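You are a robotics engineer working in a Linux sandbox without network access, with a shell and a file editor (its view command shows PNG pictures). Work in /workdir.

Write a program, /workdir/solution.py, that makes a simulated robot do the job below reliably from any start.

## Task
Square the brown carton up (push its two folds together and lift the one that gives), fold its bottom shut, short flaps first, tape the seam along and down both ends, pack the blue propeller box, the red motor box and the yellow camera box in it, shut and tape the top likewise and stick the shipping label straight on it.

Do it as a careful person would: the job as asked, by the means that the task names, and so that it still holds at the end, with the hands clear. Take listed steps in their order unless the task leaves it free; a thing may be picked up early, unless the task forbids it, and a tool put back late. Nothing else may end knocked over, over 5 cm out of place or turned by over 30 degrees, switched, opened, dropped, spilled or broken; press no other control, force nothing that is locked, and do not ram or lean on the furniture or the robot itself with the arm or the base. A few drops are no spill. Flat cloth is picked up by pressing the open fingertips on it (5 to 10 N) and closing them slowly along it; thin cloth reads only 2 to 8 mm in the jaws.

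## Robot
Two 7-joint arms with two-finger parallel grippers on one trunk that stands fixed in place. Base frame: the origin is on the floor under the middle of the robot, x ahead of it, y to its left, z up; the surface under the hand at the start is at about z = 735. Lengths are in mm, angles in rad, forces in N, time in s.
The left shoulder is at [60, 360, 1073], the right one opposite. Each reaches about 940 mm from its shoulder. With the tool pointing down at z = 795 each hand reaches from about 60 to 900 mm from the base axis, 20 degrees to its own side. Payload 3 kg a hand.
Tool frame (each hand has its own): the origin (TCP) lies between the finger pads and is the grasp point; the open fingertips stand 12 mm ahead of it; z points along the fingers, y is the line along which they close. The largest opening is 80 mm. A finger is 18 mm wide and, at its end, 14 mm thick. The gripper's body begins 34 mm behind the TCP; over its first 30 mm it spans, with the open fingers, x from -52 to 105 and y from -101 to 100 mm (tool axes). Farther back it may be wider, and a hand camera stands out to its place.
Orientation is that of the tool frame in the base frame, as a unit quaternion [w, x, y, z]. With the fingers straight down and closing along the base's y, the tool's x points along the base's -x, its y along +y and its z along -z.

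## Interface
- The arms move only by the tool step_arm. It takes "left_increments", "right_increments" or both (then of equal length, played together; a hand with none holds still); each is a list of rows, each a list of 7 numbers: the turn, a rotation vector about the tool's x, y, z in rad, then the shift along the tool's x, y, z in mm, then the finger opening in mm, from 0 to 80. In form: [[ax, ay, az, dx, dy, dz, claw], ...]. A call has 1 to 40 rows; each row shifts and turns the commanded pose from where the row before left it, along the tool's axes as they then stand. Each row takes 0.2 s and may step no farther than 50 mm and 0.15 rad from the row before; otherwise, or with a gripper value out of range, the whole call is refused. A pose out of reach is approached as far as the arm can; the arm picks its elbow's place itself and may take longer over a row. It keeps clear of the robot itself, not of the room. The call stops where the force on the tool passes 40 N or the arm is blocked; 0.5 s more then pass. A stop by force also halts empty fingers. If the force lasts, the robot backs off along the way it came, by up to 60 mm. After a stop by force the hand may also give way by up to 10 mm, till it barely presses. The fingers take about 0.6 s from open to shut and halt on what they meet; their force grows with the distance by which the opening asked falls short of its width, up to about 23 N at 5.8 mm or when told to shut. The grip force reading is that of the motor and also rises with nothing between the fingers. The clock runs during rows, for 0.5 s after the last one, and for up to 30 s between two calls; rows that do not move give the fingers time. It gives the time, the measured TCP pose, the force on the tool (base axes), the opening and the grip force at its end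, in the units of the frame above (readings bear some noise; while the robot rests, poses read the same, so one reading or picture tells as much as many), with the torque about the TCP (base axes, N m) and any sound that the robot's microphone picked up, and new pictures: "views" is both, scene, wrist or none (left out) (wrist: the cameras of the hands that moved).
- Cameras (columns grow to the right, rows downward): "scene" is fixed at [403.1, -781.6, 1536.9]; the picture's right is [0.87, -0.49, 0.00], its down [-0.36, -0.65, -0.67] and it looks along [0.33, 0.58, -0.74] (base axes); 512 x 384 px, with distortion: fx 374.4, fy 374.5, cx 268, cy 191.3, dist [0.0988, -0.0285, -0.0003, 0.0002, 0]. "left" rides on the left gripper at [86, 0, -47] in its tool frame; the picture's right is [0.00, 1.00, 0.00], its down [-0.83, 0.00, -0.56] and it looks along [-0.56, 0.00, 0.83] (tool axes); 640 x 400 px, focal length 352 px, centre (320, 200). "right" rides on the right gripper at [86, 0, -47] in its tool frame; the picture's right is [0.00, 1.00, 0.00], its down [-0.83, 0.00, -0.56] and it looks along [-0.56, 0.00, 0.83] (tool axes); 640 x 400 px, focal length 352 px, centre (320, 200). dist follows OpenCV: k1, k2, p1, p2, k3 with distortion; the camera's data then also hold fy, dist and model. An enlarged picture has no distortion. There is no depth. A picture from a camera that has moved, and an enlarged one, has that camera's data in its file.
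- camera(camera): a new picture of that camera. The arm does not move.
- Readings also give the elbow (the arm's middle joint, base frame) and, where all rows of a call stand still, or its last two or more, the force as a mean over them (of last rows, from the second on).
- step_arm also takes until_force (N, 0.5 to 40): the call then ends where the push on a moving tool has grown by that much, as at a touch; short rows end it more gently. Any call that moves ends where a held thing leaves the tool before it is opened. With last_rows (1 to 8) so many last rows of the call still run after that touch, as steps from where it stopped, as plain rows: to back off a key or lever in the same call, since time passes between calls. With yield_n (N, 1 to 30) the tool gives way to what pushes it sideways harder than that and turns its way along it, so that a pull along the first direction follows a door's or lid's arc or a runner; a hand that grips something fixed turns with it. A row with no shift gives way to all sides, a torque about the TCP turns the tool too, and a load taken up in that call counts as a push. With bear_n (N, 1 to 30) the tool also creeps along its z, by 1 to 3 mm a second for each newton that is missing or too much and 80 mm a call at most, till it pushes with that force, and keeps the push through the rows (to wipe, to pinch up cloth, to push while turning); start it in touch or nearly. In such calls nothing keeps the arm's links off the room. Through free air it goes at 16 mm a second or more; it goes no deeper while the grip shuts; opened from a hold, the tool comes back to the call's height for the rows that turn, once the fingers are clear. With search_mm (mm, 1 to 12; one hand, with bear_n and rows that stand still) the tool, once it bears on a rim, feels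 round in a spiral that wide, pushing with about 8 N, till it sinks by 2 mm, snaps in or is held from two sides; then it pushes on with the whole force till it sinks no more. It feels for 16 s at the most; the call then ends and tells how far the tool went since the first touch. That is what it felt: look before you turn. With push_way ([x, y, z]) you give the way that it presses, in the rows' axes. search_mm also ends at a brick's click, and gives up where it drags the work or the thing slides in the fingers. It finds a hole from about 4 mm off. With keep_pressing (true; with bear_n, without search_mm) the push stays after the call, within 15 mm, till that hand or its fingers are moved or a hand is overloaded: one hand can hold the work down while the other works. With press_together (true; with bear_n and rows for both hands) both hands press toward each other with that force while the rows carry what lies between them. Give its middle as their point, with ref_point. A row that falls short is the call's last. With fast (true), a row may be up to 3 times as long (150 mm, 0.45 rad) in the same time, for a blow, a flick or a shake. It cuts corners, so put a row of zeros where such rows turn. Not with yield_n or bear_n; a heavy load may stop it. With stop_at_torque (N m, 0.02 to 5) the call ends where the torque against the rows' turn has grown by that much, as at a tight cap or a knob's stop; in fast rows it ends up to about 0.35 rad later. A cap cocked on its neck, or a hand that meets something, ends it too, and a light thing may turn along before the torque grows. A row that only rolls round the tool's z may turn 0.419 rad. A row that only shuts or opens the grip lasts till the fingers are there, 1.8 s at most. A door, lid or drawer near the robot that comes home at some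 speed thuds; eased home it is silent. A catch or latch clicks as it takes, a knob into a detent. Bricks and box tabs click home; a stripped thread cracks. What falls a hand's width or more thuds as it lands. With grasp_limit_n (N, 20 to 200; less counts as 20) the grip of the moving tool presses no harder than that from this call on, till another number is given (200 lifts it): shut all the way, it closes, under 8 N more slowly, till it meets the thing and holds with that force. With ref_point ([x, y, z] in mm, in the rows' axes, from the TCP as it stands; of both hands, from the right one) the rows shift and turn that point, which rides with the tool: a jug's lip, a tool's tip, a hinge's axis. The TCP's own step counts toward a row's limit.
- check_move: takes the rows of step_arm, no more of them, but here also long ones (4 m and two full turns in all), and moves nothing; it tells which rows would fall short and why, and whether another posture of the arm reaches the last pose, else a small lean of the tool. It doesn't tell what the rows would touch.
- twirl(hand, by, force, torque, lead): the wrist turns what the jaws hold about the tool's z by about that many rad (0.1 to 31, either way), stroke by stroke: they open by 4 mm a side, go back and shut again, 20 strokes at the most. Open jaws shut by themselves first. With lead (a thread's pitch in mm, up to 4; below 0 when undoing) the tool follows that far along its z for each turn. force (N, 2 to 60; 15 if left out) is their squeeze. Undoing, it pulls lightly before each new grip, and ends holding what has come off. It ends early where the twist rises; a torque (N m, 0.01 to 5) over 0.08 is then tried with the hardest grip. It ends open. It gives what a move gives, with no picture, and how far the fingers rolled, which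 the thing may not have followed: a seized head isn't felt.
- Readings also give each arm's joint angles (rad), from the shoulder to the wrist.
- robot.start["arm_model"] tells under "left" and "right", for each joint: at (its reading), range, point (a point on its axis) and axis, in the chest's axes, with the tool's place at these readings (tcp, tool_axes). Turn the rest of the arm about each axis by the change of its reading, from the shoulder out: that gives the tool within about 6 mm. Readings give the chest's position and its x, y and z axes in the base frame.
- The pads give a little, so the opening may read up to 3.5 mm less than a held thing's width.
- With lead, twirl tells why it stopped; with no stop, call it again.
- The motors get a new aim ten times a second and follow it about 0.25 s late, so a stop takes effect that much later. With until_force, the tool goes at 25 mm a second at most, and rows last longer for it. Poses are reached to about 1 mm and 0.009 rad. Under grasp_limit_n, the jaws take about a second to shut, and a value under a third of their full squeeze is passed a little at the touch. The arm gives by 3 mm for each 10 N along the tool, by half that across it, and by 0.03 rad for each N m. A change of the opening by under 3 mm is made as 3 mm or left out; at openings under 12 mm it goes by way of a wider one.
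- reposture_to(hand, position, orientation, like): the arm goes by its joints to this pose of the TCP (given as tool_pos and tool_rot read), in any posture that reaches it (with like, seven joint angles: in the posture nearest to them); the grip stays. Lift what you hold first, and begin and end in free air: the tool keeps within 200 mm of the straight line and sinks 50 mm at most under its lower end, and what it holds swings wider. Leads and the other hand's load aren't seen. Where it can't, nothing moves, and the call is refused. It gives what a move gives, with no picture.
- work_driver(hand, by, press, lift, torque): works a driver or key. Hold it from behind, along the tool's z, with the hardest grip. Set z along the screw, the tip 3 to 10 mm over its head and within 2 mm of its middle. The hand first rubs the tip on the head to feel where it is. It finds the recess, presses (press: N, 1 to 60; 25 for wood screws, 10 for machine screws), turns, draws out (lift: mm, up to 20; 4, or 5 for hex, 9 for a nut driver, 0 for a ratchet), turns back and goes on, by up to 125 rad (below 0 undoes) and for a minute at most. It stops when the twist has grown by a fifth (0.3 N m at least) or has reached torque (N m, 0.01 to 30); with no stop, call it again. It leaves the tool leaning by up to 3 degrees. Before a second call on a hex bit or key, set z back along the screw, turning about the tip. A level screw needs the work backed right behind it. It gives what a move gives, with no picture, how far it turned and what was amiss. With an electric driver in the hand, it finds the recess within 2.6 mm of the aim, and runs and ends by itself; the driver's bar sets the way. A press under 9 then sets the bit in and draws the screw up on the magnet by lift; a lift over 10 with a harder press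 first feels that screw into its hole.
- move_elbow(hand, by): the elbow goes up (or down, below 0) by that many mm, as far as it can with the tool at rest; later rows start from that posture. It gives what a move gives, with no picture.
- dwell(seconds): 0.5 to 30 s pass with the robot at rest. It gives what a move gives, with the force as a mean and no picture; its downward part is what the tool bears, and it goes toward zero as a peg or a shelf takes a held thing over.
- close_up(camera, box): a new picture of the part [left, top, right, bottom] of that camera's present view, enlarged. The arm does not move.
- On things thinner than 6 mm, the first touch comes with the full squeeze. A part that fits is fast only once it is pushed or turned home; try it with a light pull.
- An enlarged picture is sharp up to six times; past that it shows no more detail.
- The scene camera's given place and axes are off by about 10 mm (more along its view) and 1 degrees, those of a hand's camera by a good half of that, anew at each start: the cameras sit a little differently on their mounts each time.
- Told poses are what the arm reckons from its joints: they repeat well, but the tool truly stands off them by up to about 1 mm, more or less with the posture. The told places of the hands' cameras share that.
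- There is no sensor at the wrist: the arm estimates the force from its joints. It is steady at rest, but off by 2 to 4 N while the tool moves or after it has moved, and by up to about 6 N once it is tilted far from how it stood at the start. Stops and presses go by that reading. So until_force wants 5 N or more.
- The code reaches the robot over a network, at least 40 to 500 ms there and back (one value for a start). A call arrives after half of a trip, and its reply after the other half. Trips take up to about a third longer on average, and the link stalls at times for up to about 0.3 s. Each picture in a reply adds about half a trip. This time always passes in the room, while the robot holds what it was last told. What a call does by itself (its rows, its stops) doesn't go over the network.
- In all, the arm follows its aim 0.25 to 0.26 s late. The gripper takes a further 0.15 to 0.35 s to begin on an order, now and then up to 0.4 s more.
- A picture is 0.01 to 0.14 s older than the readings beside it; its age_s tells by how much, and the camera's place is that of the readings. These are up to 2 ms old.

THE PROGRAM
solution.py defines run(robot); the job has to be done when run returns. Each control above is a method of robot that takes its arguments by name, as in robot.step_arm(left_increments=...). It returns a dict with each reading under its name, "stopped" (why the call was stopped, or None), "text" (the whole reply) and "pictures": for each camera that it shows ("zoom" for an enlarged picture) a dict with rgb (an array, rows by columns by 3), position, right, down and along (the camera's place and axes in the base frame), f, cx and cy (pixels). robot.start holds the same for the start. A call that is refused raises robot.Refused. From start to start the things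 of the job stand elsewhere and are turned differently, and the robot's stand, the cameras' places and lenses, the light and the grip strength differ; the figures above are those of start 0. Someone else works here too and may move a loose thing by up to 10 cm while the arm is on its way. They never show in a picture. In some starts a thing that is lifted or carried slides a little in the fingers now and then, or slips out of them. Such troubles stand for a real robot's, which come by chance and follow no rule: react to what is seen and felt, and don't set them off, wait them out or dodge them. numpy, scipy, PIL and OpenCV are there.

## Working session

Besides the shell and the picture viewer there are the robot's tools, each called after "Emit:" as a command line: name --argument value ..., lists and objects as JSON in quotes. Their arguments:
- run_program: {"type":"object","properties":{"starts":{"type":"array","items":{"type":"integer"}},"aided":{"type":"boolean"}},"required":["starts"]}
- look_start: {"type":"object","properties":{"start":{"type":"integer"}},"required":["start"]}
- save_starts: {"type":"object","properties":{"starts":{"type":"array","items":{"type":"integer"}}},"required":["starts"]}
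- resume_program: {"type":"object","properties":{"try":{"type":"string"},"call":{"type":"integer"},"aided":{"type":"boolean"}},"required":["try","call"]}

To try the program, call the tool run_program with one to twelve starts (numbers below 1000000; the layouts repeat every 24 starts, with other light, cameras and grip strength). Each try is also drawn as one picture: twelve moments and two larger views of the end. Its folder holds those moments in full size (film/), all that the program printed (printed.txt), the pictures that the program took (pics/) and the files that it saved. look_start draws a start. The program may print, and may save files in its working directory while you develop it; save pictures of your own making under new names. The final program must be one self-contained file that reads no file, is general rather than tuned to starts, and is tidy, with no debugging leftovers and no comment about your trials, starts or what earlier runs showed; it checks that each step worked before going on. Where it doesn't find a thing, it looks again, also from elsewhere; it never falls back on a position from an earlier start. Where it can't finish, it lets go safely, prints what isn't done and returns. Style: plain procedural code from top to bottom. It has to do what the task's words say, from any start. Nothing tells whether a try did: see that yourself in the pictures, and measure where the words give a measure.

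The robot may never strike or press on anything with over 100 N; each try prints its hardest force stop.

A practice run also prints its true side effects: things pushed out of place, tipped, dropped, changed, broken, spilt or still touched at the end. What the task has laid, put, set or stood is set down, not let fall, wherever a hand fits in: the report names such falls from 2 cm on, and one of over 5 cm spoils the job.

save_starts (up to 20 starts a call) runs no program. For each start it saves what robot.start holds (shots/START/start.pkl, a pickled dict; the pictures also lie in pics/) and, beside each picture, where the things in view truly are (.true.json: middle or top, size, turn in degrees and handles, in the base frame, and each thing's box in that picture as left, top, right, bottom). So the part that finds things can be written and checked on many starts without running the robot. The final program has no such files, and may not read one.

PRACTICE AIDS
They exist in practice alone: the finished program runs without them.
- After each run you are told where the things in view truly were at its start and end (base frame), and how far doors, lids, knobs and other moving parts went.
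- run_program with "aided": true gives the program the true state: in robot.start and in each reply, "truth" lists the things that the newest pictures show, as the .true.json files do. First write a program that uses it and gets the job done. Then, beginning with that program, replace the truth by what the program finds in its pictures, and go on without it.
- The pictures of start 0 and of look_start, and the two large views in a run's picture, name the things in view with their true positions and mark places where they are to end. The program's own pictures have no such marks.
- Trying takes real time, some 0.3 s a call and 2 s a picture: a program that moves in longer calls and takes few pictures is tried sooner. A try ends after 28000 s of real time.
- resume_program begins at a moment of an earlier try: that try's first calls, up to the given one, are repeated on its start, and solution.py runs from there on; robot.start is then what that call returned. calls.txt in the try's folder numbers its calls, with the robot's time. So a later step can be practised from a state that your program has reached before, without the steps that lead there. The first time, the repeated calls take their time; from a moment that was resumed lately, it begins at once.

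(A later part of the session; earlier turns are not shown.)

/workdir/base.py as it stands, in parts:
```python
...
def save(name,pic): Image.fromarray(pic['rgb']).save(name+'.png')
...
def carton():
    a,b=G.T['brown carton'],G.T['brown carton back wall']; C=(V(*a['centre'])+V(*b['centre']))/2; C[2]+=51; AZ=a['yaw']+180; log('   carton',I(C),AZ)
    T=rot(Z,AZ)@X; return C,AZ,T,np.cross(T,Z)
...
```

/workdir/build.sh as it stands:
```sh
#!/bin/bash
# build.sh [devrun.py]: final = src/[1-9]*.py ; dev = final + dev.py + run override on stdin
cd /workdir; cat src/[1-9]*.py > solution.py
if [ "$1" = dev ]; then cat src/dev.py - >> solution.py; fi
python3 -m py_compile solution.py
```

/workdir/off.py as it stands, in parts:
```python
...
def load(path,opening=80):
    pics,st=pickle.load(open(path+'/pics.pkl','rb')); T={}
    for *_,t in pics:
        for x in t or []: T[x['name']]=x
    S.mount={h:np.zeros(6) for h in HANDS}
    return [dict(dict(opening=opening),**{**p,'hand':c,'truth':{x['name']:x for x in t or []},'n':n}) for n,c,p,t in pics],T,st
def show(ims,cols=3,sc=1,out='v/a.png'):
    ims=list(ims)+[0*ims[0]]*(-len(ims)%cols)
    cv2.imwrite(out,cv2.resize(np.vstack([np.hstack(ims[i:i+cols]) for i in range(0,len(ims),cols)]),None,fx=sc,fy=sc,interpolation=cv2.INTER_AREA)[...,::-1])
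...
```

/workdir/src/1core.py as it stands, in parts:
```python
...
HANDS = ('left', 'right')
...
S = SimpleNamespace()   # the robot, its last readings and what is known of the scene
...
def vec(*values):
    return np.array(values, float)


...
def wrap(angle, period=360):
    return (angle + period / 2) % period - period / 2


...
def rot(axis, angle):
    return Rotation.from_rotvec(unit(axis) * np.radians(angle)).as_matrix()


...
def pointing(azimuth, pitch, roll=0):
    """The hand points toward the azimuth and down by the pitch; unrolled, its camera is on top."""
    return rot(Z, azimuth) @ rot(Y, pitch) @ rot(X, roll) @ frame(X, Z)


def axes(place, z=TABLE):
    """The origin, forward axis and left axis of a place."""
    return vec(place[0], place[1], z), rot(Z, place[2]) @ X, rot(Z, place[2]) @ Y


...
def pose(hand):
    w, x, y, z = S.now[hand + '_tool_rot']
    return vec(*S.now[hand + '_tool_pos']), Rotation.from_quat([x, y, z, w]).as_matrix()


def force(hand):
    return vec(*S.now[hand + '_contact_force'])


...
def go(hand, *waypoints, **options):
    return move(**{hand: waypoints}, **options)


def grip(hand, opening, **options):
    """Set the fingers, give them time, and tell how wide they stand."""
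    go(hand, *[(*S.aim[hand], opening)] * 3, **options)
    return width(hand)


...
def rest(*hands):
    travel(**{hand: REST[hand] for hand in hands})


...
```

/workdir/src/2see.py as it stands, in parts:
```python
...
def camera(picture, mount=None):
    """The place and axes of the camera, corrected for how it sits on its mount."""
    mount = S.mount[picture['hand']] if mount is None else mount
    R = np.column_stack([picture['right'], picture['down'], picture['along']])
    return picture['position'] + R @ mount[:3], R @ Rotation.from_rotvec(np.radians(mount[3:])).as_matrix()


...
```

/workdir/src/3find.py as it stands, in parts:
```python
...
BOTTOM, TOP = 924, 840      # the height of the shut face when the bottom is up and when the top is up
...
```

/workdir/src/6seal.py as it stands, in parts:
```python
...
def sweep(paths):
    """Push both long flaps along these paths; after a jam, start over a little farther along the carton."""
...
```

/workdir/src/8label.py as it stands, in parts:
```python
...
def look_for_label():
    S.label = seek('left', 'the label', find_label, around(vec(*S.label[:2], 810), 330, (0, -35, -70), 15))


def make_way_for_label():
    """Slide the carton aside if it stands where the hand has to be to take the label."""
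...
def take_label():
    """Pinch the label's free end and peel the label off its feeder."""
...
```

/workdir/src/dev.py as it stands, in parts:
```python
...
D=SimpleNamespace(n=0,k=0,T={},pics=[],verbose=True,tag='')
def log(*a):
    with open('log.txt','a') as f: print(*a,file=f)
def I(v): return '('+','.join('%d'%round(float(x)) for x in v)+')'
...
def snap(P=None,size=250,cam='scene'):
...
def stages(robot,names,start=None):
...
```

```bash
cd /workdir; ls runs/110_start62 runs/110_start62/film
```

```text
runs/110_start62:
calls.txt
film
film.png
log.txt
mark_clear_the_table.pkl
mark_fold_bottom.pkl
mark_fold_top.pkl
mark_open_top.pkl
mark_pack_boxes.pkl
mark_square_carton.pkl
mark_survey.pkl
mark_tape_bottom.pkl
mark_tape_top.pkl
pics
pics.pkl
printed.txt
s01.png
solution.py

runs/110_start62/film:
00_0s.png
01_46s.png
02_81s.png
03_122s.png
04_178s.png
05_252s.png
06_366s.png
07_503s.png
08_652s.png
09_736s.png
10_851s.png
11_942s.png
```

```bash
cd /workdir
cat >> src/dev.py <<'E'
def labq(tag='',pic=False):
    r=S.robot.r.camera(camera='left'); D.n+=1; t={x['name']:x for x in r['truth']}.get('shipping label'); im=r['pictures']['left']['rgb']
    if not t:
        r=S.robot.r.camera(camera='scene'); D.n+=1; t={x['name']:x for x in r['truth']}.get('shipping label')
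    if pic: D.k+=1; Image.fromarray(im).save('s%02d.png'%D.k)
    if t:
        c=vec(*t['centre']); m,a,l=axes(S.carton,TOP)
        log('      L',tag,'feeder',I((c-axes(S.label,810)[0])@rot(Z,S.label[2])),'carton',I((c-m)@rot(Z,S.carton[2])),'yaw',t['yaw'],'tilt',t['tilt'],'hand',I((c-pose('left')[0])@pose('left')[1]),t.get('size'),t.get('foot_top_z'),'s%02d'%D.k if pic else '')
    else: log('      L',tag,'unseen')
def watching(fn,pic=True):
    global move
    old=move
    def g(*a,**o):
        r=old(*a,**o)
        if 'left' in o: labq(pic=pic)
        return r
    move=g
    try: fn()
    finally: move=old
E
./build.sh dev <<'E'
def run(robot):
    def f():
        rest('right'); look_for_label(); make_way_for_label(); rest('right'); labq()
        watching(take_label)
    stages(robot,[f],'/workdir/runs/110_start61/mark_tape_top.pkl')
E
```

```text
(no output)
```

Emit:
resume_program --try "110_start61" --call 317 --aided true

```text
start 61: the program ran to its end; ended at 926 s after 23 calls; force stops 0; side effects: order label is still touched; picture: runs/111_start61/film.png
truly, at the start (base frame, mm): brown carton middle [655.0, -108.0, 737.0], turned -82.0 degrees; blue propeller box middle [729.0, 350.0, 750.0], turned 99.0 degrees; brown carton inside top [611.0, -114.0, 823.0], turned -82.0 degrees; red motor box middle [688.0, 127.0, 752.0], turned -167.0 degrees; yellow camera box middle [629.0, 311.0, 752.0], turned 160.0 degrees; shipping label middle [839.0, 268.0, 810.0], turned -115.0 degrees; brown carton left bottom flap middle [561.0, -85.0, 744.0], turned to 0.0 degrees (shut 90.0, open 0.0); brown carton front bottom flap middle [562.0, -120.0, 737.0], turned to 0.0 degrees (shut 90.0, open 0.0); brown carton left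 wall middle [650.0, -73.0, 744.0], turned to 2.0 degrees (shut 90.0, open 0.0); brown carton back bottom flap middle [584.0, -289.0, 747.0], turned to 0.0 degrees (shut 90.0, open 0.0); brown carton back wall middle [677.0, -277.0, 747.0], turned to 178.0 degrees (shut 90.0, open 0.0); brown carton left top flap middle [740.0, -62.0, 744.0], turned to 0.0 degrees (shut 90.0, open 0.0); brown carton front top flap middle [748.0, -96.0, 737.0], turned to 0.0 degrees (shut 90.0, open 0.0); brown carton right wall middle [682.0, -312.0, 740.0], turned to 2.0 degrees (shut 90.0, open 0.0); brown carton back top flap middle [770.0, -264.0, 747.0], turned to 0.0 degrees (shut 90.0, open 0.0); label feeder middle [863.0, 257.0, 772.0], turned -115.0 degrees
truly, at the end (base frame, mm): brown carton middle [701.0, -167.0, 787.0], turned -178.0 degrees; shipping label middle [857.0, 487.0, 913.0], turned -80.0 degrees
truly, parts that move: brown carton left bottom flap turns from 90 (shut) to 0 (open) degrees: 0 at the start, 0 to 171 on the way, 89.7 at the end; brown carton front bottom flap turns from 90 (shut) to 0 (open) degrees: 0 at the start, 0 to 90.3 on the way, 90 at the end; brown carton left wall turns from 90 (shut) to 0 (open) degrees: 2 at the start, 2 to 92 on the way, 87.7 at the end; brown carton back bottom flap turns from 90 (shut) to 0 (open) degrees: 0 at the start, -2.8 to 90.3 on the way, 90 at the end; brown carton back wall turns from 90 (shut) to 0 (open) degrees: 178 at the start, 88 to 178 on the way, 92.3 at the end; brown carton left top flap turns from 90 (shut) to 0 (open) degrees: 0 at the start, 0 to 164.1 on the way, 94.3 at the end; brown carton front top flap turns from 90 (shut) to 0 (open) degrees: 0 at the start, -95.6 to 90.4 on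 the way, 90.3 at the end; brown carton right wall turns from 90 (shut) to 0 (open) degrees: 2 at the start, 2 to 92 on the way, 87.7 at the end
```

```bash
cd /workdir; cat runs/111_start61/log.txt | sed 's/  */ /g' | cut -c1-200 | tail -50; cat mont.py
```

```text
#318 r(517,-518,1088) e(-3,2,-2) F(2,1,0) g80 
#319 r(520,-520,1090) e(0,0,0) F(0,1,-1) g80 
#320 l(706,270,1022) e(1,0,-1) F(-1,-2,-1) g80 
#322 r(700,-264,1082) e(0,0,-1) F(0,-1,2) g80 
 look q0.78 n1 (694,-81,3) err (0,0,1)
#324 r(520,-521,1090) e(0,-1,0) F(2,1,1) g80 
 L feeder (0,-1,0) carton (161,342,-30) yaw -115.0 tilt 0 hand (-75,-2,239) [76.0, 114.0, 0.0] [809.0, 811.0] 
#326 l(706,270,1022) e(0,0,-1) F(-1,-2,0) g56 
 L feeder (0,-1,0) carton (161,342,-30) yaw -115.0 tilt 0 hand (-75,-3,239) [76.0, 114.0, 0.0] [809.0, 811.0] s01
#328 l(710,328,1021) e(4,58,-2) F(-2,-2,0) g56 
#329 l(768,302,831) e(0,0,1) F(-3,-3,1) g56 
 L feeder (0,-1,0) carton (161,342,-30) yaw -115.0 tilt 0 hand (-1,34,75) [76.0, 114.0, 0.0] [809.0, 811.0] s02
#331 l(800,288,831) e(-1,1,0) F(-3,-2,1) g56 
 L feeder (0,-1,0) carton (161,342,-30) yaw -115.0 tilt 0 hand (-1,12,47) [76.0, 114.0, 0.0] [809.0, 811.0] s03
#333 l(796,288,836) e(0,-1,1) F(0,-4,3) g0 
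 L feeder (7,0,12) carton (168,339,-18) yaw -115.0 tilt 0 hand (0,24,51) [76.0, 114.0, 0.0] [810.0, 834.0] s04
#335 l(759,306,934) e(-1,1,1) F(-2,-3,0) g0 
 L feeder (-49,1,80) carton (118,366,50) yaw -114.0 tilt 52 hand (0,-8,58) [76.0, 114.0, 0.0] [847.0, 932.0] s05
#337 l(760,307,969) e(0,2,1) F(-2,-3,0) g0 
 L feeder (-49,1,114) carton (119,366,84) yaw -114.0 tilt 51 hand (0,-9,59) [76.0, 114.0, 0.0] [882.0, 967.0] s06
#339 l(819,460,950) e(0,1,0) F(0,-4,0) g0 
 L feeder (-75,205,103) carton (189,560,73) yaw -80.0 tilt 53 hand (0,-8,58) [76.0, 114.0, 0.0] [860.0, 966.0] s07
import sys,pickle,numpy as np,cv2
from PIL import Image
def mont(ims,cols,out,scale=1):
    h=max(i.shape[0] for i in ims); w=max(i.shape[1] for i in ims)
    rows=(len(ims)+cols-1)//cols
    M=np.zeros((rows*h,cols*w,3),np.uint8)
    for k,i in enumerate(ims):
        M[k//cols*h:k//cols*h+i.shape[0],k%cols*w:k%cols*w+i.shape[1]]=i[...,:3]
    if scale!=1: M=cv2.resize(M,None,fx=scale,fy=scale,interpolation=cv2.INTER_AREA if scale<1 else cv2.INTER_CUBIC)
    Image.fromarray(M).save(out)
if __name__=='__main__':
    out=sys.argv[1]; cols=int(sys.argv[2]); sc=float(sys.argv[3])
    mont([np.array(Image.open(f).convert('RGB')) for f in sys.argv[4:]],cols,out,sc)
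```

```bash
cd /workdir; ./build.sh dev <<'E'
def run(robot):
    def f():
        S.aim={h:pose(h) for h in HANDS}; S.claw['left']=0; S.label=vec(839,268,-25)
        labq(pic=True); snap(vec(820,280,830),90)
    stages(robot,[f],'/workdir/runs/110_start61/mark_tape_top.pkl')
E
sed -n 325,333p runs/110_start61/calls.txt
```

```text
325 903.3 s reposture_to
326 906.4 s step_arm
327 908.2 s step_arm
328 912.6 s step_arm
329 917.1 s step_arm
330 918.5 s step_arm
331 921.5 s step_arm
332 922.8 s step_arm
333 925.2 s reposture_to
```

Emit:
resume_program --try "110_start61" --call 328 --aided true

```text
start 61: the program ran to its end; ended at 912 s after 3 calls; force stops 0; side effects: order label is still touched; picture: runs/112_start61/film.png
truly, at the start (base frame, mm): brown carton middle [655.0, -108.0, 737.0], turned -82.0 degrees; blue propeller box middle [729.0, 350.0, 750.0], turned 99.0 degrees; brown carton inside top [611.0, -114.0, 823.0], turned -82.0 degrees; red motor box middle [688.0, 127.0, 752.0], turned -167.0 degrees; yellow camera box middle [629.0, 311.0, 752.0], turned 160.0 degrees; shipping label middle [839.0, 268.0, 810.0], turned -115.0 degrees; brown carton left bottom flap middle [561.0, -85.0, 744.0], turned to 0.0 degrees (shut 90.0, open 0.0); brown carton front bottom flap middle [562.0, -120.0, 737.0], turned to 0.0 degrees (shut 90.0, open 0.0); brown carton left wall middle [650.0, -73.0, 744.0], turned to 2.0 degrees (shut 90.0, open 0.0); brown carton back bottom flap middle [584.0, -289.0, 747.0], turned to 0.0 degrees (shut 90.0, open 0.0); brown carton back wall middle [677.0, -277.0, 747.0], turned to 178.0 degrees (shut 90.0, open 0.0); brown carton left top flap middle [740.0, -62.0, 744.0], turned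 to 0.0 degrees (shut 90.0, open 0.0); brown carton front top flap middle [748.0, -96.0, 737.0], turned to 0.0 degrees (shut 90.0, open 0.0); brown carton right wall middle [682.0, -312.0, 740.0], turned to 2.0 degrees (shut 90.0, open 0.0); brown carton back top flap middle [770.0, -264.0, 747.0], turned to 0.0 degrees (shut 90.0, open 0.0); label feeder middle [863.0, 257.0, 772.0], turned -115.0 degrees
truly, at the end (base frame, mm): brown carton middle [701.0, -167.0, 787.0], turned -178.0 degrees; shipping label middle [844.0, 266.0, 822.0], turned -115.0 degrees; label feeder middle [863.0, 257.0, 772.0], turned -115.0 degrees; brown carton back wall middle [687.0, 6.0, 787.0], turned to 92.3 degrees (shut 90.0, open 0.0); brown carton back top flap middle [689.0, -37.0, 838.0], turned to 90.4 degrees (shut 90.0, open 0.0); brown carton right top flap middle [616.0, -83.0, 831.0], turned to 93.9 degrees (shut 90.0, open 0.0); brown carton front top flap middle [700.0, -124.0, 838.0], turned to 90.3 degrees (shut 90.0, open 0.0); brown carton right wall middle [573.0, -86.0, 787.0], turned to 87.7 degrees (shut 90.0, open 0.0)
truly, parts that move: brown carton left bottom flap turns from 90 (shut) to 0 (open) degrees: 0 at the start, 0 to 0 on the way, 0 at the end; brown carton front bottom flap turns from 90 (shut) to 0 (open) degrees: 0 at the start, 0 to 0 on the way, 0 at the end; brown carton left wall turns from 90 (shut) to 0 (open) degrees: 2 at the start, 2 to 87.7 on the way, 87.7 at the end; brown carton back bottom flap turns from 90 (shut) to 0 (open) degrees: 0 at the start, 0 to 0 on the way, 0 at the end; brown carton back wall turns from 90 (shut) to 0 (open) degrees: 178 at the start, 92.3 to 178 on the way, 92.3 at the end; brown carton left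 top flap turns from 90 (shut) to 0 (open) degrees: 0 at the start, 0 to 0 on the way, 0 at the end; brown carton front top flap turns from 90 (shut) to 0 (open) degrees: 0 at the start, 0 to 90.3 on the way, 90.3 at the end; brown carton right wall turns from 90 (shut) to 0 (open) degrees: 2 at the start, 2 to 87.7 on the way, 87.7 at the end
```

```bash
cd /workdir; cat runs/112_start61/log.txt | sed 's/  */ /g' | cut -c1-200 | tail; python3 mont.py v/a.png 2 1 runs/112_start61/s01.png runs/111_start61/s04.png runs/112_start61/s02.png runs/111_start61/s06.png
```

```text
 L feeder (5,1,12) carton (164,340,-18) yaw -115.0 tilt 0 hand (0,24,49) [76.0, 114.0, 0.0] [810.0, 835.0] s01
 snap s02
 T (701,-167,787,-178,90) btF=90 ftF=90 rtF=94
```

View /workdir/v/a.png

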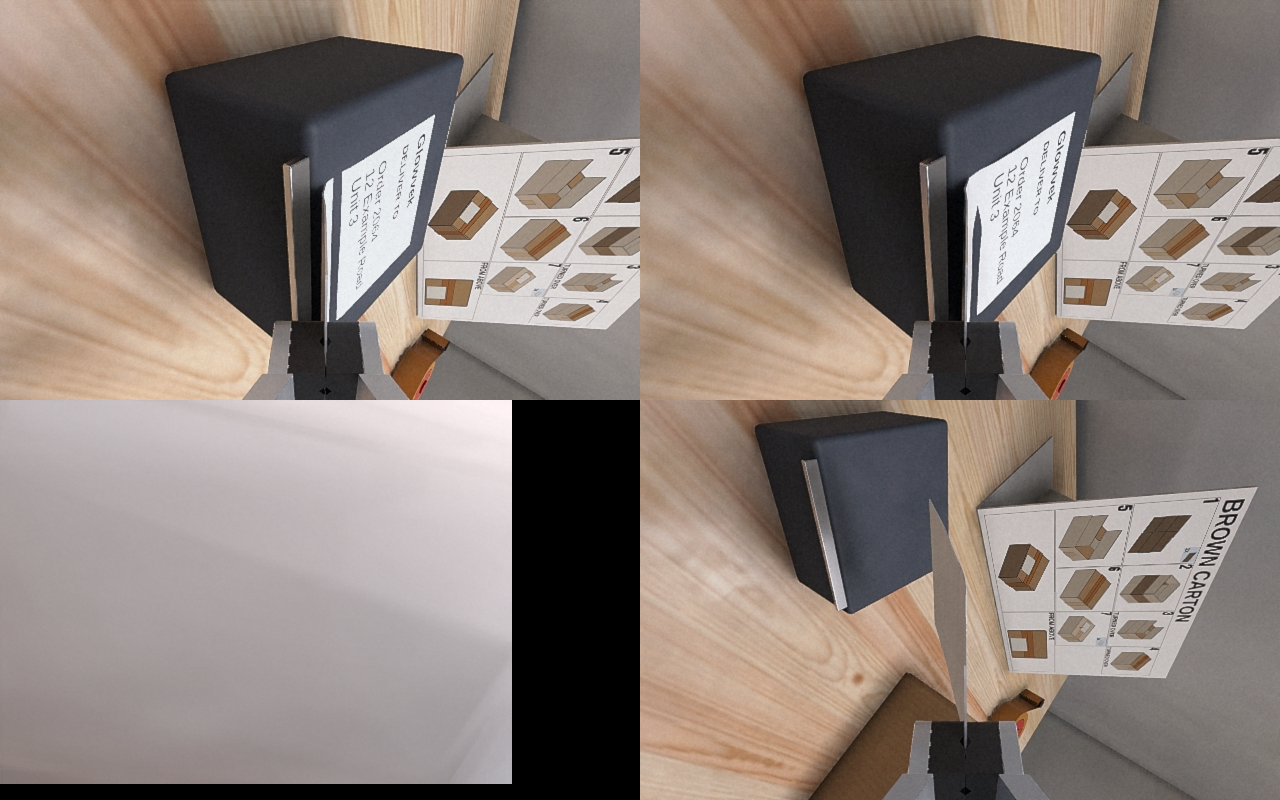

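Emit:
resume_program --try "110_start61" --call 329 --aided true

```text
start 61: the program ran to its end; ended at 917 s after 3 calls; force stops 0; side effects: order label is still touched; picture: runs/113_start61/film.png
truly, at the start (base frame, mm): brown carton middle [655.0, -108.0, 737.0], turned -82.0 degrees; blue propeller box middle [729.0, 350.0, 750.0], turned 99.0 degrees; brown carton inside top [611.0, -114.0, 823.0], turned -82.0 degrees; red motor box middle [688.0, 127.0, 752.0], turned -167.0 degrees; yellow camera box middle [629.0, 311.0, 752.0], turned 160.0 degrees; shipping label middle [839.0, 268.0, 810.0], turned -115.0 degrees; brown carton left bottom flap middle [561.0, -85.0, 744.0], turned to 0.0 degrees (shut 90.0, open 0.0); brown carton front bottom flap middle [562.0, -120.0, 737.0], turned to 0.0 degrees (shut 90.0, open 0.0); brown carton left wall middle [650.0, -73.0, 744.0], turned to 2.0 degrees (shut 90.0, open 0.0); brown carton back bottom flap middle [584.0, -289.0, 747.0], turned to 0.0 degrees (shut 90.0, open 0.0); brown carton back wall middle [677.0, -277.0, 747.0], turned to 178.0 degrees (shut 90.0, open 0.0); brown carton left top flap middle [740.0, -62.0, 744.0], turned to 0.0 degrees (shut 90.0, open 0.0); brown carton front top flap middle [748.0, -96.0, 737.0], turned to 0.0 degrees (shut 90.0, open 0.0); brown carton right wall middle [682.0, -312.0, 740.0], turned to 2.0 degrees (shut 90.0, open 0.0); brown carton back top flap middle [770.0, -264.0, 747.0], turned to 0.0 degrees (shut 90.0, open 0.0); label feeder middle [863.0, 257.0, 772.0], turned -115.0 degrees
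truly, at the end (base frame, mm): brown carton middle [701.0, -167.0, 787.0], turned -178.0 degrees; shipping label middle [794.0, 288.0, 891.0], turned -115.0 degrees; label feeder middle [863.0, 257.0, 772.0], turned -115.0 degrees; brown carton back wall middle [687.0, 6.0, 787.0], turned to 92.3 degrees (shut 90.0, open 0.0); brown carton back top flap middle [689.0, -37.0, 838.0], turned to 90.4 degrees (shut 90.0, open 0.0); brown carton back bottom flap middle [689.0, -37.0, 737.0], turned to 90.0 degrees (shut 90.0, open 0.0); brown carton left wall middle [816.0, -75.0, 787.0], turned to 87.7 degrees (shut 90.0, open 0.0); brown carton right top flap middle [616.0, -83.0, 831.0], turned to 93.9 degrees (shut 90.0, open 0.0); brown carton front top flap middle [700.0, -124.0, 838.0], turned to 90.3 degrees (shut 90.0, open 0.0)
truly, parts that move: brown carton left bottom flap turns from 90 (shut) to 0 (open) degrees: 0 at the start, 0 to 0 on the way, 0 at the end; brown carton front bottom flap turns from 90 (shut) to 0 (open) degrees: 0 at the start, 0 to 0 on the way, 0 at the end; brown carton left wall turns from 90 (shut) to 0 (open) degrees: 2 at the start, 2 to 87.7 on the way, 87.7 at the end; brown carton back bottom flap turns from 90 (shut) to 0 (open) degrees: 0 at the start, 0 to 90 on the way, 90 at the end; brown carton back wall turns from 90 (shut) to 0 (open) degrees: 178 at the start, 92.3 to 178 on the way, 92.3 at the end; brown carton left top flap turns from 90 (shut) to 0 (open) degrees: 0 at the start, 0 to 0 on the way, 0 at the end; brown carton front top flap turns from 90 (shut) to 0 (open) degrees: 0 at the start, 0 to 90.3 on the way, 90.3 at the end; brown carton right wall turns from 90 (shut) to 0 (open) degrees: 2 at the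 start, 2 to 87.7 on the way, 87.7 at the end
```

```bash
cd /workdir; cat runs/113_start61/log.txt | sed 's/  */ /g' | cut -c1-200 | tail
```

```text
 L feeder (-50,0,81) carton (115,364,51) yaw -115.0 tilt 51 hand (0,-9,56) [76.0, 114.0, 0.0] [848.0, 933.0] s01
 snap s02
 T (701,-167,787,-178,90) bbF=90 btF=90 ftF=90 lW=88 rtF=94
```

Emit:
resume_program --try "110_start61" --call 337 --aided true

```text
start 61: the program ran to its end; ended at 936 s after 3 calls; force stops 0; side effects: order label is still touched; order carton front top is still touched; picture: runs/114_start61/film.png
truly, at the start (base frame, mm): brown carton middle [655.0, -108.0, 737.0], turned -82.0 degrees; blue propeller box middle [729.0, 350.0, 750.0], turned 99.0 degrees; brown carton inside top [611.0, -114.0, 823.0], turned -82.0 degrees; red motor box middle [688.0, 127.0, 752.0], turned -167.0 degrees; yellow camera box middle [629.0, 311.0, 752.0], turned 160.0 degrees; shipping label middle [839.0, 268.0, 810.0], turned -115.0 degrees; brown carton left bottom flap middle [561.0, -85.0, 744.0], turned to 0.0 degrees (shut 90.0, open 0.0); brown carton front bottom flap middle [562.0, -120.0, 737.0], turned to 0.0 degrees (shut 90.0, open 0.0); brown carton left wall middle [650.0, -73.0, 744.0], turned to 2.0 degrees (shut 90.0, open 0.0); brown carton back bottom flap middle [584.0, -289.0, 747.0], turned to 0.0 degrees (shut 90.0, open 0.0); brown carton back wall middle [677.0, -277.0, 747.0], turned to 178.0 degrees (shut 90.0, open 0.0); brown carton left top flap middle [740.0, -62.0, 744.0], turned to 0.0 degrees (shut 90.0, open 0.0); brown carton front top flap middle [748.0, -96.0, 737.0], turned to 0.0 degrees (shut 90.0, open 0.0); brown carton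 right wall middle [682.0, -312.0, 740.0], turned to 2.0 degrees (shut 90.0, open 0.0); brown carton back top flap middle [770.0, -264.0, 747.0], turned to 0.0 degrees (shut 90.0, open 0.0); label feeder middle [863.0, 257.0, 772.0], turned -115.0 degrees
truly, at the end (base frame, mm): brown carton middle [701.0, -167.0, 787.0], turned -177.0 degrees; shipping label middle [683.0, -35.0, 873.0], turned -88.0 degrees; brown carton back top flap middle [688.0, -37.0, 838.0], turned to 90.3 degrees (shut 90.0, open 0.0); brown carton front top flap middle [699.0, -124.0, 838.0], turned to 90.3 degrees (shut 90.0, open 0.0); brown carton left top flap middle [772.0, -78.0, 831.0], turned to 94.3 degrees (shut 90.0, open 0.0); brown carton back wall middle [686.0, 6.0, 787.0], turned to 92.3 degrees (shut 90.0, open 0.0); brown carton left wall middle [815.0, -75.0, 787.0], turned to 87.7 degrees (shut 90.0, open 0.0); brown carton back bottom flap middle [688.0, -37.0, 737.0], turned to 90.0 degrees (shut 90.0, open 0.0); red tape gun middle [848.0, -419.0, 764.0], turned 2.0 degrees; leaflet middle [1085.0, -94.0, 868.0], turned -96.0 degrees
truly, parts that move: brown carton left bottom flap turns from 90 (shut) to 0 (open) degrees: 0 at the start, 0 to 0 on the way, 0 at the end; brown carton front bottom flap turns from 90 (shut) to 0 (open) degrees: 0 at the start, 0 to 0 on the way, 0 at the end; brown carton left wall turns from 90 (shut) to 0 (open) degrees: 2 at the start, 2 to 87.7 on the way, 87.7 at the end; brown carton back bottom flap turns from 90 (shut) to 0 (open) degrees: 0 at the start, 0 to 90 on the way, 90 at the end; brown carton back wall turns from 90 (shut) to 0 (open) degrees: 178 at the start, 92.3 to 178 on the way, 92.3 at the end; brown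 carton left top flap turns from 90 (shut) to 0 (open) degrees: 0 at the start, 0 to 94.3 on the way, 94.3 at the end; brown carton front top flap turns from 90 (shut) to 0 (open) degrees: 0 at the start, 0 to 90.3 on the way, 90.3 at the end; brown carton right wall turns from 90 (shut) to 0 (open) degrees: 2 at the start, 2 to 87.7 on the way, 87.7 at the end
```

```bash
cd /workdir; cat runs/114_start61/log.txt | sed 's/  */ /g' | cut -c1-200 | tail; ls runs/110_start61/film; python3 - <<'E'
exec(open('/workdir/off.py').read())
P,T,st=load('runs/110_start61')
for p in P[-5:]: print(p['n'],p['hand'],p['truth'].get('shipping label'),p['truth'].get('label feeder'))
show([p['rgb'] for p in P[-4:]],2)
E
```

```text
 L feeder (-13,-341,63) carton (-8,45,33) yaw -88.0 tilt 63 hand (-1,24,12) [76.0, 114.0, 0.0] [839.0, 908.0] s01
 snap s02
 T (701,-167,787,-177,90) bbF=90 btF=90 ftF=90 lW=88
00_0s.png
01_52s.png
02_101s.png
03_145s.png
04_203s.png
05_280s.png
06_420s.png
07_552s.png
08_694s.png
09_792s.png
10_880s.png
11_969s.png
320 left {'name': 'shipping label', 'centre': [839.0, 268.0, 810.0], 'size': [76.0, 114.0, 0.0], 'yaw': -115.0, 'tilt': 0, 'foot_top_z': [809.0, 811.0]} {'name': 'label feeder', 'centre': [863.0, 257.0, 772.0], 'size': [120.0, 118.0, 75.0], 'yaw': -115.0, 'tilt': 0, 'foot_top_z': [735.0, 810.0]}
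322 right {'name': 'shipping label', 'centre': [839.0, 268.0, 810.0], 'size': [76.0, 114.0, 0.0], 'yaw': -115.0, 'tilt': 0, 'foot_top_z': [809.0, 811.0]} {'name': 'label feeder', 'centre': [863.0, 257.0, 772.0], 'size': [120.0, 118.0, 75.0], 'yaw': -115.0, 'tilt': 0, 'foot_top_z': [735.0, 810.0]}
343 right {'name': 'shipping label', 'centre': [853.0, 259.0, 810.0], 'size': [76.0, 114.0, 0.0], 'yaw': -116.0, 'tilt': 0, 'foot_top_z': [810.0, 811.0]} None
344 right {'name': 'shipping label', 'centre': [853.0, 259.0, 810.0], 'size': [76.0, 114.0, 0.0], 'yaw': -116.0, 'tilt': 0, 'foot_top_z': [810.0, 811.0]} None
346 left {'name': 'shipping label', 'centre': [853.0, 259.0, 810.0], 'size': [76.0, 114.0, 0.0], 'yaw': -116.0, 'tilt': 0, 'foot_top_z': [810.0, 811.0]} {'name': 'label feeder', 'centre': [863.0, 257.0, 772.0], 'size': [120.0, 118.0, 75.0], 'yaw': -115.0, 'tilt': 0, 'foot_top_z': [735.0, 810.0]}
```

```bash
cd /workdir; cat >> src/dev.py <<'E'
def ltruth():
    for cam in('left','scene','right'):
        r=S.robot.r.camera(camera=cam); D.n+=1; T={x['name']:x for x in r['truth']}; D.T.update(T)
        if 'shipping label' in T: return T['shipping label'],r['pictures'][cam]['rgb']
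    return None,None
def lshow(tag):
    t,im=ltruth(); f=D.T['label feeder']
    if not t: log('   ',tag,'unseen'); return None,None
    c=vec(*t['centre']); a=(c-vec(*f['centre'][:2],810))@rot(Z,f['yaw']+90)+X*26; h=(c-pose('left')[0])@pose('left')[1]
    log('   ',tag,'feeder',I(a),'yaw',round(wrap(t['yaw']-f['yaw'])),'tilt',t['tilt'],'hand',I(h),'F',I(force('left'))); return a,h
def lay_back(home):
    middle,ahead,_=axes(home,810); middle=middle-ahead*3
    def trailing(x, z, pitch, opening=0): return middle + ahead * x + Z * z, pointing(home[2], pitch, -90), opening
    go('left', trailing(-11, 120, 40), trailing(-11, 90, 40), step=20)
    go('left', trailing(-13, 75, 42), trailing(-22, 55, 48), trailing(-32, 35, 58), trailing(-38, 27, 65), step=6)
    grip('left', 24)
    go('left', trailing(-80, 27, 65, 24), step=5)
    go('left', trailing(-95, 70, 60, 24), step=15)
E
./build.sh dev <<'E'
def run(robot):
    def f():
        D.verbose=False; rest('right'); look_for_label(); ltruth()
        global bend_wrist
        bend_wrist=lambda x: None
        for k in range(14):
            fd=D.T['label feeder']; t=D.T['shipping label']
            S.label=vec(*t['centre'][:2],t['yaw']+90); home=vec(*(vec(*fd['centre'])-rot(Z,fd['yaw']+90)@X*26)[:2],fd['yaw']+90)
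            take_label(); a,h=lshow('%d peeled'%k)
            if a is None or np.linalg.norm(h)>80:
                if a is None or abs(a[0])>10: break
                continue
            lay_back(home); a,h=lshow('%d laid'%k)
            if a is None or abs(a[0])>10 or abs(a[2])>4: break
        labq(pic=True)
    stages(robot,['survey',f])
E
```

```text
(no output)
```

Emit:
run_program --starts '[61,50,68]' --aided true

```text
start 61: the program ran to its end; ended at 76 s after 31 calls; force stops 0; side effects: none; picture: runs/115_start61/film.png
truly, at the start (base frame, mm): brown carton middle [655.0, -108.0, 737.0], turned -82.0 degrees; blue propeller box middle [729.0, 350.0, 750.0], turned 99.0 degrees; brown carton inside top [611.0, -114.0, 823.0], turned -82.0 degrees; red motor box middle [688.0, 127.0, 752.0], turned -167.0 degrees; yellow camera box middle [629.0, 311.0, 752.0], turned 160.0 degrees; shipping label middle [839.0, 268.0, 810.0], turned -115.0 degrees; brown carton left bottom flap middle [561.0, -85.0, 744.0], turned to 0.0 degrees (shut 90.0, open 0.0); brown carton front bottom flap middle [562.0, -120.0, 737.0], turned to 0.0 degrees (shut 90.0, open 0.0); brown carton left wall middle [650.0, -73.0, 744.0], turned to 2.0 degrees (shut 90.0, open 0.0); brown carton back bottom flap middle [584.0, -289.0, 747.0], turned to 0.0 degrees (shut 90.0, open 0.0); brown carton back wall middle [677.0, -277.0, 747.0], turned to 178.0 degrees (shut 90.0, open 0.0); brown carton left top flap middle [740.0, -62.0, 744.0], turned to 0.0 degrees (shut 90.0, open 0.0); brown carton front top flap middle [748.0, -96.0, 737.0], turned to 0.0 degrees (shut 90.0, open 0.0); brown carton right wall middle [682.0, -312.0, 740.0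], turned to 2.0 degrees (shut 90.0, open 0.0); brown carton back top flap middle [770.0, -264.0, 747.0], turned to 0.0 degrees (shut 90.0, open 0.0); label feeder middle [863.0, 257.0, 772.0], turned -115.0 degrees
truly, at the end (base frame, mm): brown carton middle [655.0, -108.0, 737.0], turned -82.0 degrees; blue propeller box middle [729.0, 350.0, 750.0], turned 99.0 degrees; brown carton inside top [611.0, -114.0, 823.0], turned -82.0 degrees; red motor box middle [688.0, 127.0, 752.0], turned -167.0 degrees; shipping label middle [841.0, 266.0, 810.0], turned -115.0 degrees; label feeder middle [862.0, 258.0, 772.0], turned -115.0 degrees; brown carton right bottom flap middle [593.0, -323.0, 740.0], turned to -0.0 degrees (shut 90.0, open 0.0); brown carton back bottom flap middle [584.0, -289.0, 747.0], turned to 0.0 degrees (shut 90.0, open 0.0); brown carton left top flap middle [740.0, -62.0, 744.0], turned to 0.0 degrees (shut 90.0, open 0.0); brown carton right wall middle [682.0, -312.0, 740.0], turned to 2.0 degrees (shut 90.0, open 0.0)
truly, parts that move: brown carton left bottom flap turns from 90 (shut) to 0 (open) degrees: 0 at the start, 0 to 0 on the way, 0 at the end; brown carton front bottom flap turns from 90 (shut) to 0 (open) degrees: 0 at the start, 0 to 0 on the way, 0 at the end; brown carton left wall turns from 90 (shut) to 0 (open) degrees: 2 at the start, 2 to 2 on the way, 2 at the end; brown carton back bottom flap turns from 90 (shut) to 0 (open) degrees: 0 at the start, 0 to 0 on the way, 0 at the end; brown carton back wall turns from 90 (shut) to 0 (open) degrees: 178 at the start, 178 to 178 on the way, 178 at the end; brown carton left top flap turns from 90 (shut) to 0 (open) degrees: 0 at the start, 0 to 0 on the way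, 0 at the end; brown carton front top flap turns from 90 (shut) to 0 (open) degrees: 0 at the start, 0 to 0 on the way, 0 at the end; brown carton right wall turns from 90 (shut) to 0 (open) degrees: 2 at the start, 2 to 2 on the way, 2 at the end

start 50: the program ran to its end; ended at 126 s after 57 calls; force stops 0; side effects: order label is still touched; picture: runs/115_start50/film.png
truly, at the start (base frame, mm): brown carton middle [644.0, -67.0, 737.0], turned -102.0 degrees; blue propeller box middle [605.0, 216.0, 750.0], turned -162.0 degrees; brown carton inside top [600.0, -58.0, 823.0], turned -102.0 degrees; red motor box middle [745.0, 240.0, 752.0], turned 98.0 degrees; yellow camera box middle [720.0, 127.0, 752.0], turned -100.0 degrees; shipping label middle [827.0, 158.0, 810.0], turned -86.0 degrees; brown carton back wall middle [607.0, -233.0, 747.0], turned to 178.0 degrees (shut 90.0, open 0.0); brown carton back bottom flap middle [516.0, -213.0, 747.0], turned to 0.0 degrees (shut 90.0, open 0.0); brown carton right wall middle [600.0, -268.0, 740.0], turned to 2.0 degrees (shut 90.0, open 0.0); brown carton right bottom flap middle [512.0, -248.0, 740.0], turned to -0.0 degrees (shut 90.0, open 0.0); brown carton front bottom flap middle [552.0, -47.0, 737.0], turned to 0.0 degrees (shut 90.0, open 0.0); brown carton back top flap middle [699.0, -254.0, 747.0], turned to 0.0 degrees (shut 90.0, open 0.0); brown carton left wall middle [651.0, -33.0, 744.0], turned to 2.0 degrees (shut 90.0, open 0.0); brown carton left bottom flap middle [564.0, -14.0, 744.0], turned to 0.0 degrees (shut 90.0, open 0.0); brown carton right top flap middle [687.0, -287.0, 740.0], turned to -0.0 degrees (shut 90.0, open 0.0); brown carton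 front top flap middle [735.0, -88.0, 737.0], turned to 0.0 degrees (shut 90.0, open 0.0)
truly, at the end (base frame, mm): brown carton middle [644.0, -67.0, 737.0], turned -102.0 degrees; blue propeller box middle [605.0, 216.0, 750.0], turned -162.0 degrees; brown carton inside top [600.0, -58.0, 823.0], turned -102.0 degrees; red motor box middle [745.0, 240.0, 752.0], turned 98.0 degrees; yellow camera box middle [720.0, 127.0, 752.0], turned -100.0 degrees; shipping label middle [761.0, 157.0, 843.0], turned -80.0 degrees; label feeder middle [852.0, 159.0, 772.0], turned -86.0 degrees; brown carton left wall middle [651.0, -33.0, 744.0], turned to 2.0 degrees (shut 90.0, open 0.0); brown carton left top flap middle [739.0, -52.0, 744.0], turned to 0.0 degrees (shut 90.0, open 0.0); brown carton left bottom flap middle [564.0, -14.0, 744.0], turned to 0.0 degrees (shut 90.0, open 0.0); brown carton front top flap middle [735.0, -88.0, 737.0], turned to 0.0 degrees (shut 90.0, open 0.0); brown carton front bottom flap middle [552.0, -47.0, 737.0], turned to 0.0 degrees (shut 90.0, open 0.0); red tape gun middle [697.0, -520.0, 764.0], turned 10.0 degrees; brown carton back wall middle [607.0, -233.0, 747.0], turned to 178.0 degrees (shut 90.0, open 0.0); brown carton back top flap middle [699.0, -254.0, 747.0], turned to 0.0 degrees (shut 90.0, open 0.0); brown carton right wall middle [600.0, -268.0, 740.0], turned to 2.0 degrees (shut 90.0, open 0.0)
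truly, parts that move: brown carton back wall turns from 90 (shut) to 0 (open) degrees: 178 at the start, 178 to 178 on the way, 178 at the end; brown carton back bottom flap turns from 90 (shut) to 0 (open) degrees: 0 at the start, 0 to 0 on the way, 0 at the end; brown carton right wall turns from 90 (shut) to 0 (open) degrees: 2 at the start, 2 to 2 on the way, 2 at the end; brown carton right bottom flap turns from 90 (shut) to 0 (open) degrees: -0 at the start, -0 to -0 on the way, -0 at the end; brown carton front bottom flap turns from 90 (shut) to 0 (open) degrees: 0 at the start, 0 to 0 on the way, 0 at the end; brown carton back top flap turns from 90 (shut) to 0 (open) degrees: 0 at the start, 0 to 0 on the way, 0 at the end; brown carton left wall turns from 90 (shut) to 0 (open) degrees: 2 at the start, 2 to 2 on the way, 2 at the end; brown carton left bottom flap turns from 90 (shut) to 0 (open) degrees: 0 at the start, 0 to 0 on the way, 0 at the end

start 68: the program ran to its end; ended at 127 s after 57 calls; force stops 0; side effects: none; picture: runs/115_start68/film.png
truly, at the start (base frame, mm): brown carton middle [589.0, -142.0, 737.0], turned -81.0 degrees; blue propeller box middle [582.0, 205.0, 750.0], turned 156.0 degrees; brown carton inside top [545.0, -149.0, 823.0], turned -81.0 degrees; red motor box middle [574.0, 67.0, 752.0], turned 17.0 degrees; yellow camera box middle [587.0, 319.0, 752.0], turned 66.0 degrees; shipping label middle [814.0, 70.0, 810.0], turned -107.0 degrees; brown carton back wall middle [614.0, -310.0, 747.0], turned to 178.0 degrees (shut 90.0, open 0.0); brown carton back top flap middle [707.0, -296.0, 747.0], turned to 0.0 degrees (shut 90.0, open 0.0); brown carton left wall middle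 [583.0, -107.0, 744.0], turned to 2.0 degrees (shut 90.0, open 0.0); brown carton front top flap middle [681.0, -128.0, 737.0], turned to 0.0 degrees (shut 90.0, open 0.0); brown carton back bottom flap middle [521.0, -324.0, 747.0], turned to 0.0 degrees (shut 90.0, open 0.0); brown carton left top flap middle [672.0, -94.0, 744.0], turned to 0.0 degrees (shut 90.0, open 0.0); brown carton front bottom flap middle [496.0, -156.0, 737.0], turned to 0.0 degrees (shut 90.0, open 0.0); brown carton left bottom flap middle [494.0, -121.0, 744.0], turned to 0.0 degrees (shut 90.0, open 0.0); red tape gun middle [710.0, -517.0, 764.0], turned -12.0 degrees; label feeder middle [839.0, 62.0, 772.0], turned -107.0 degrees
truly, at the end (base frame, mm): brown carton middle [589.0, -142.0, 737.0], turned -81.0 degrees; blue propeller box middle [582.0, 205.0, 750.0], turned 156.0 degrees; red motor box middle [574.0, 67.0, 752.0], turned 17.0 degrees; yellow camera box middle [587.0, 319.0, 752.0], turned 66.0 degrees; shipping label middle [846.0, 59.0, 810.0], turned -108.0 degrees; label feeder middle [838.0, 62.0, 772.0], turned -107.0 degrees; brown carton left top flap middle [672.0, -94.0, 744.0], turned to 0.0 degrees (shut 90.0, open 0.0); brown carton front top flap middle [681.0, -128.0, 737.0], turned to 0.0 degrees (shut 90.0, open 0.0); brown carton left wall middle [583.0, -107.0, 744.0], turned to 2.0 degrees (shut 90.0, open 0.0); brown carton left bottom flap middle [494.0, -121.0, 744.0], turned to 0.0 degrees (shut 90.0, open 0.0); brown carton front bottom flap middle [496.0, -156.0, 737.0], turned to 0.0 degrees (shut 90.0, open 0.0); brown carton right bottom flap middle [530.0, -358.0, 740.0], turned to -0.0 degrees (shut 90.0, open 0.0); red tape gun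 middle [710.0, -517.0, 764.0], turned -12.0 degrees; brown carton back bottom flap middle [521.0, -324.0, 747.0], turned to 0.0 degrees (shut 90.0, open 0.0); brown carton right wall middle [619.0, -345.0, 740.0], turned to 2.0 degrees (shut 90.0, open 0.0); brown carton back wall middle [614.0, -310.0, 747.0], turned to 178.0 degrees (shut 90.0, open 0.0)
truly, parts that move: brown carton back wall turns from 90 (shut) to 0 (open) degrees: 178 at the start, 178 to 178 on the way, 178 at the end; brown carton back top flap turns from 90 (shut) to 0 (open) degrees: 0 at the start, 0 to 0 on the way, 0 at the end; brown carton left wall turns from 90 (shut) to 0 (open) degrees: 2 at the start, 2 to 2 on the way, 2 at the end; brown carton front top flap turns from 90 (shut) to 0 (open) degrees: 0 at the start, 0 to 0 on the way, 0 at the end; brown carton back bottom flap turns from 90 (shut) to 0 (open) degrees: 0 at the start, 0 to 0 on the way, 0 at the end; brown carton left top flap turns from 90 (shut) to 0 (open) degrees: 0 at the start, 0 to 0 on the way, 0 at the end; brown carton front bottom flap turns from 90 (shut) to 0 (open) degrees: 0 at the start, 0 to 0 on the way, 0 at the end; brown carton left bottom flap turns from 90 (shut) to 0 (open) degrees: 0 at the start, 0 to 0 on the way, 0 at the end
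```

```bash
cd /workdir; for r in runs/115_*; do echo $r; sed -n '8,$p' $r/log.txt | sed 's/  */ /g' | cut -c1-150; done
```

```text
runs/115_start50
 0 peeled feeder (-54,2,115) yaw 1 tilt 53 hand (1,-10,53) F (2,1,-1)
 0 laid feeder (-5,1,0) yaw 0 tilt 0 hand (0,46,108) F (2,2,-2)
 1 peeled feeder (-57,1,117) yaw 0 tilt 52 hand (0,-10,53) F (2,2,-2)
 1 laid feeder (-3,0,0) yaw 0 tilt 1 hand (0,45,109) F (0,2,-2)
 2 peeled feeder (-57,1,116) yaw 0 tilt 53 hand (1,-9,53) F (1,2,-3)
 2 laid feeder (-65,4,33) yaw 6 tilt 36 hand (4,11,50) F (3,0,-1)
 L feeder (-62,4,33) carton (65,247,3) yaw -80.0 tilt 36 hand (4,11,50) [76.0, 114.0, 0.0] [810.0, 877.0] s01
runs/115_start61
 0 peeled feeder (-51,0,117) yaw 0 tilt 52 hand (1,-8,54) F (-2,-2,-1)
FAIL OutOfReach('a pose is out of reach') [('f', 2012), ('lay_back', 1996), ('go', 151), ('move', 146)]
 q [-0.06 1.12 0.12 0.87 -2.8 -0.58 0.86] [ 0.57 -0.3 -0.84 2.23 -0.25 1.12 -0.14]
 snap s01
 T
letting go
runs/115_start68
 0 peeled feeder (-53,0,118) yaw 0 tilt 53 hand (-1,-9,52) F (0,1,1)
 0 laid feeder (-2,1,0) yaw 0 tilt 1 hand (0,46,109) F (-2,0,-2)
 1 peeled feeder (-54,1,115) yaw 0 tilt 52 hand (0,-9,55) F (0,1,0)
 1 laid feeder (4,3,0) yaw 3 tilt 1 hand (3,54,112) F (2,-1,0)
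 2 peeled feeder (-46,-1,116) yaw 3 tilt 52 hand (-1,-8,56) F (2,0,1)
 2 laid feeder (35,-1,0) yaw -1 tilt 0 hand (-1,80,128) F (0,0,0)
 L feeder (30,-5,0) carton (283,160,-30) yaw -108.0 tilt 0 hand (-1,80,128) [76.0, 114.0, 0.0] [810.0, 811.0] s01
```

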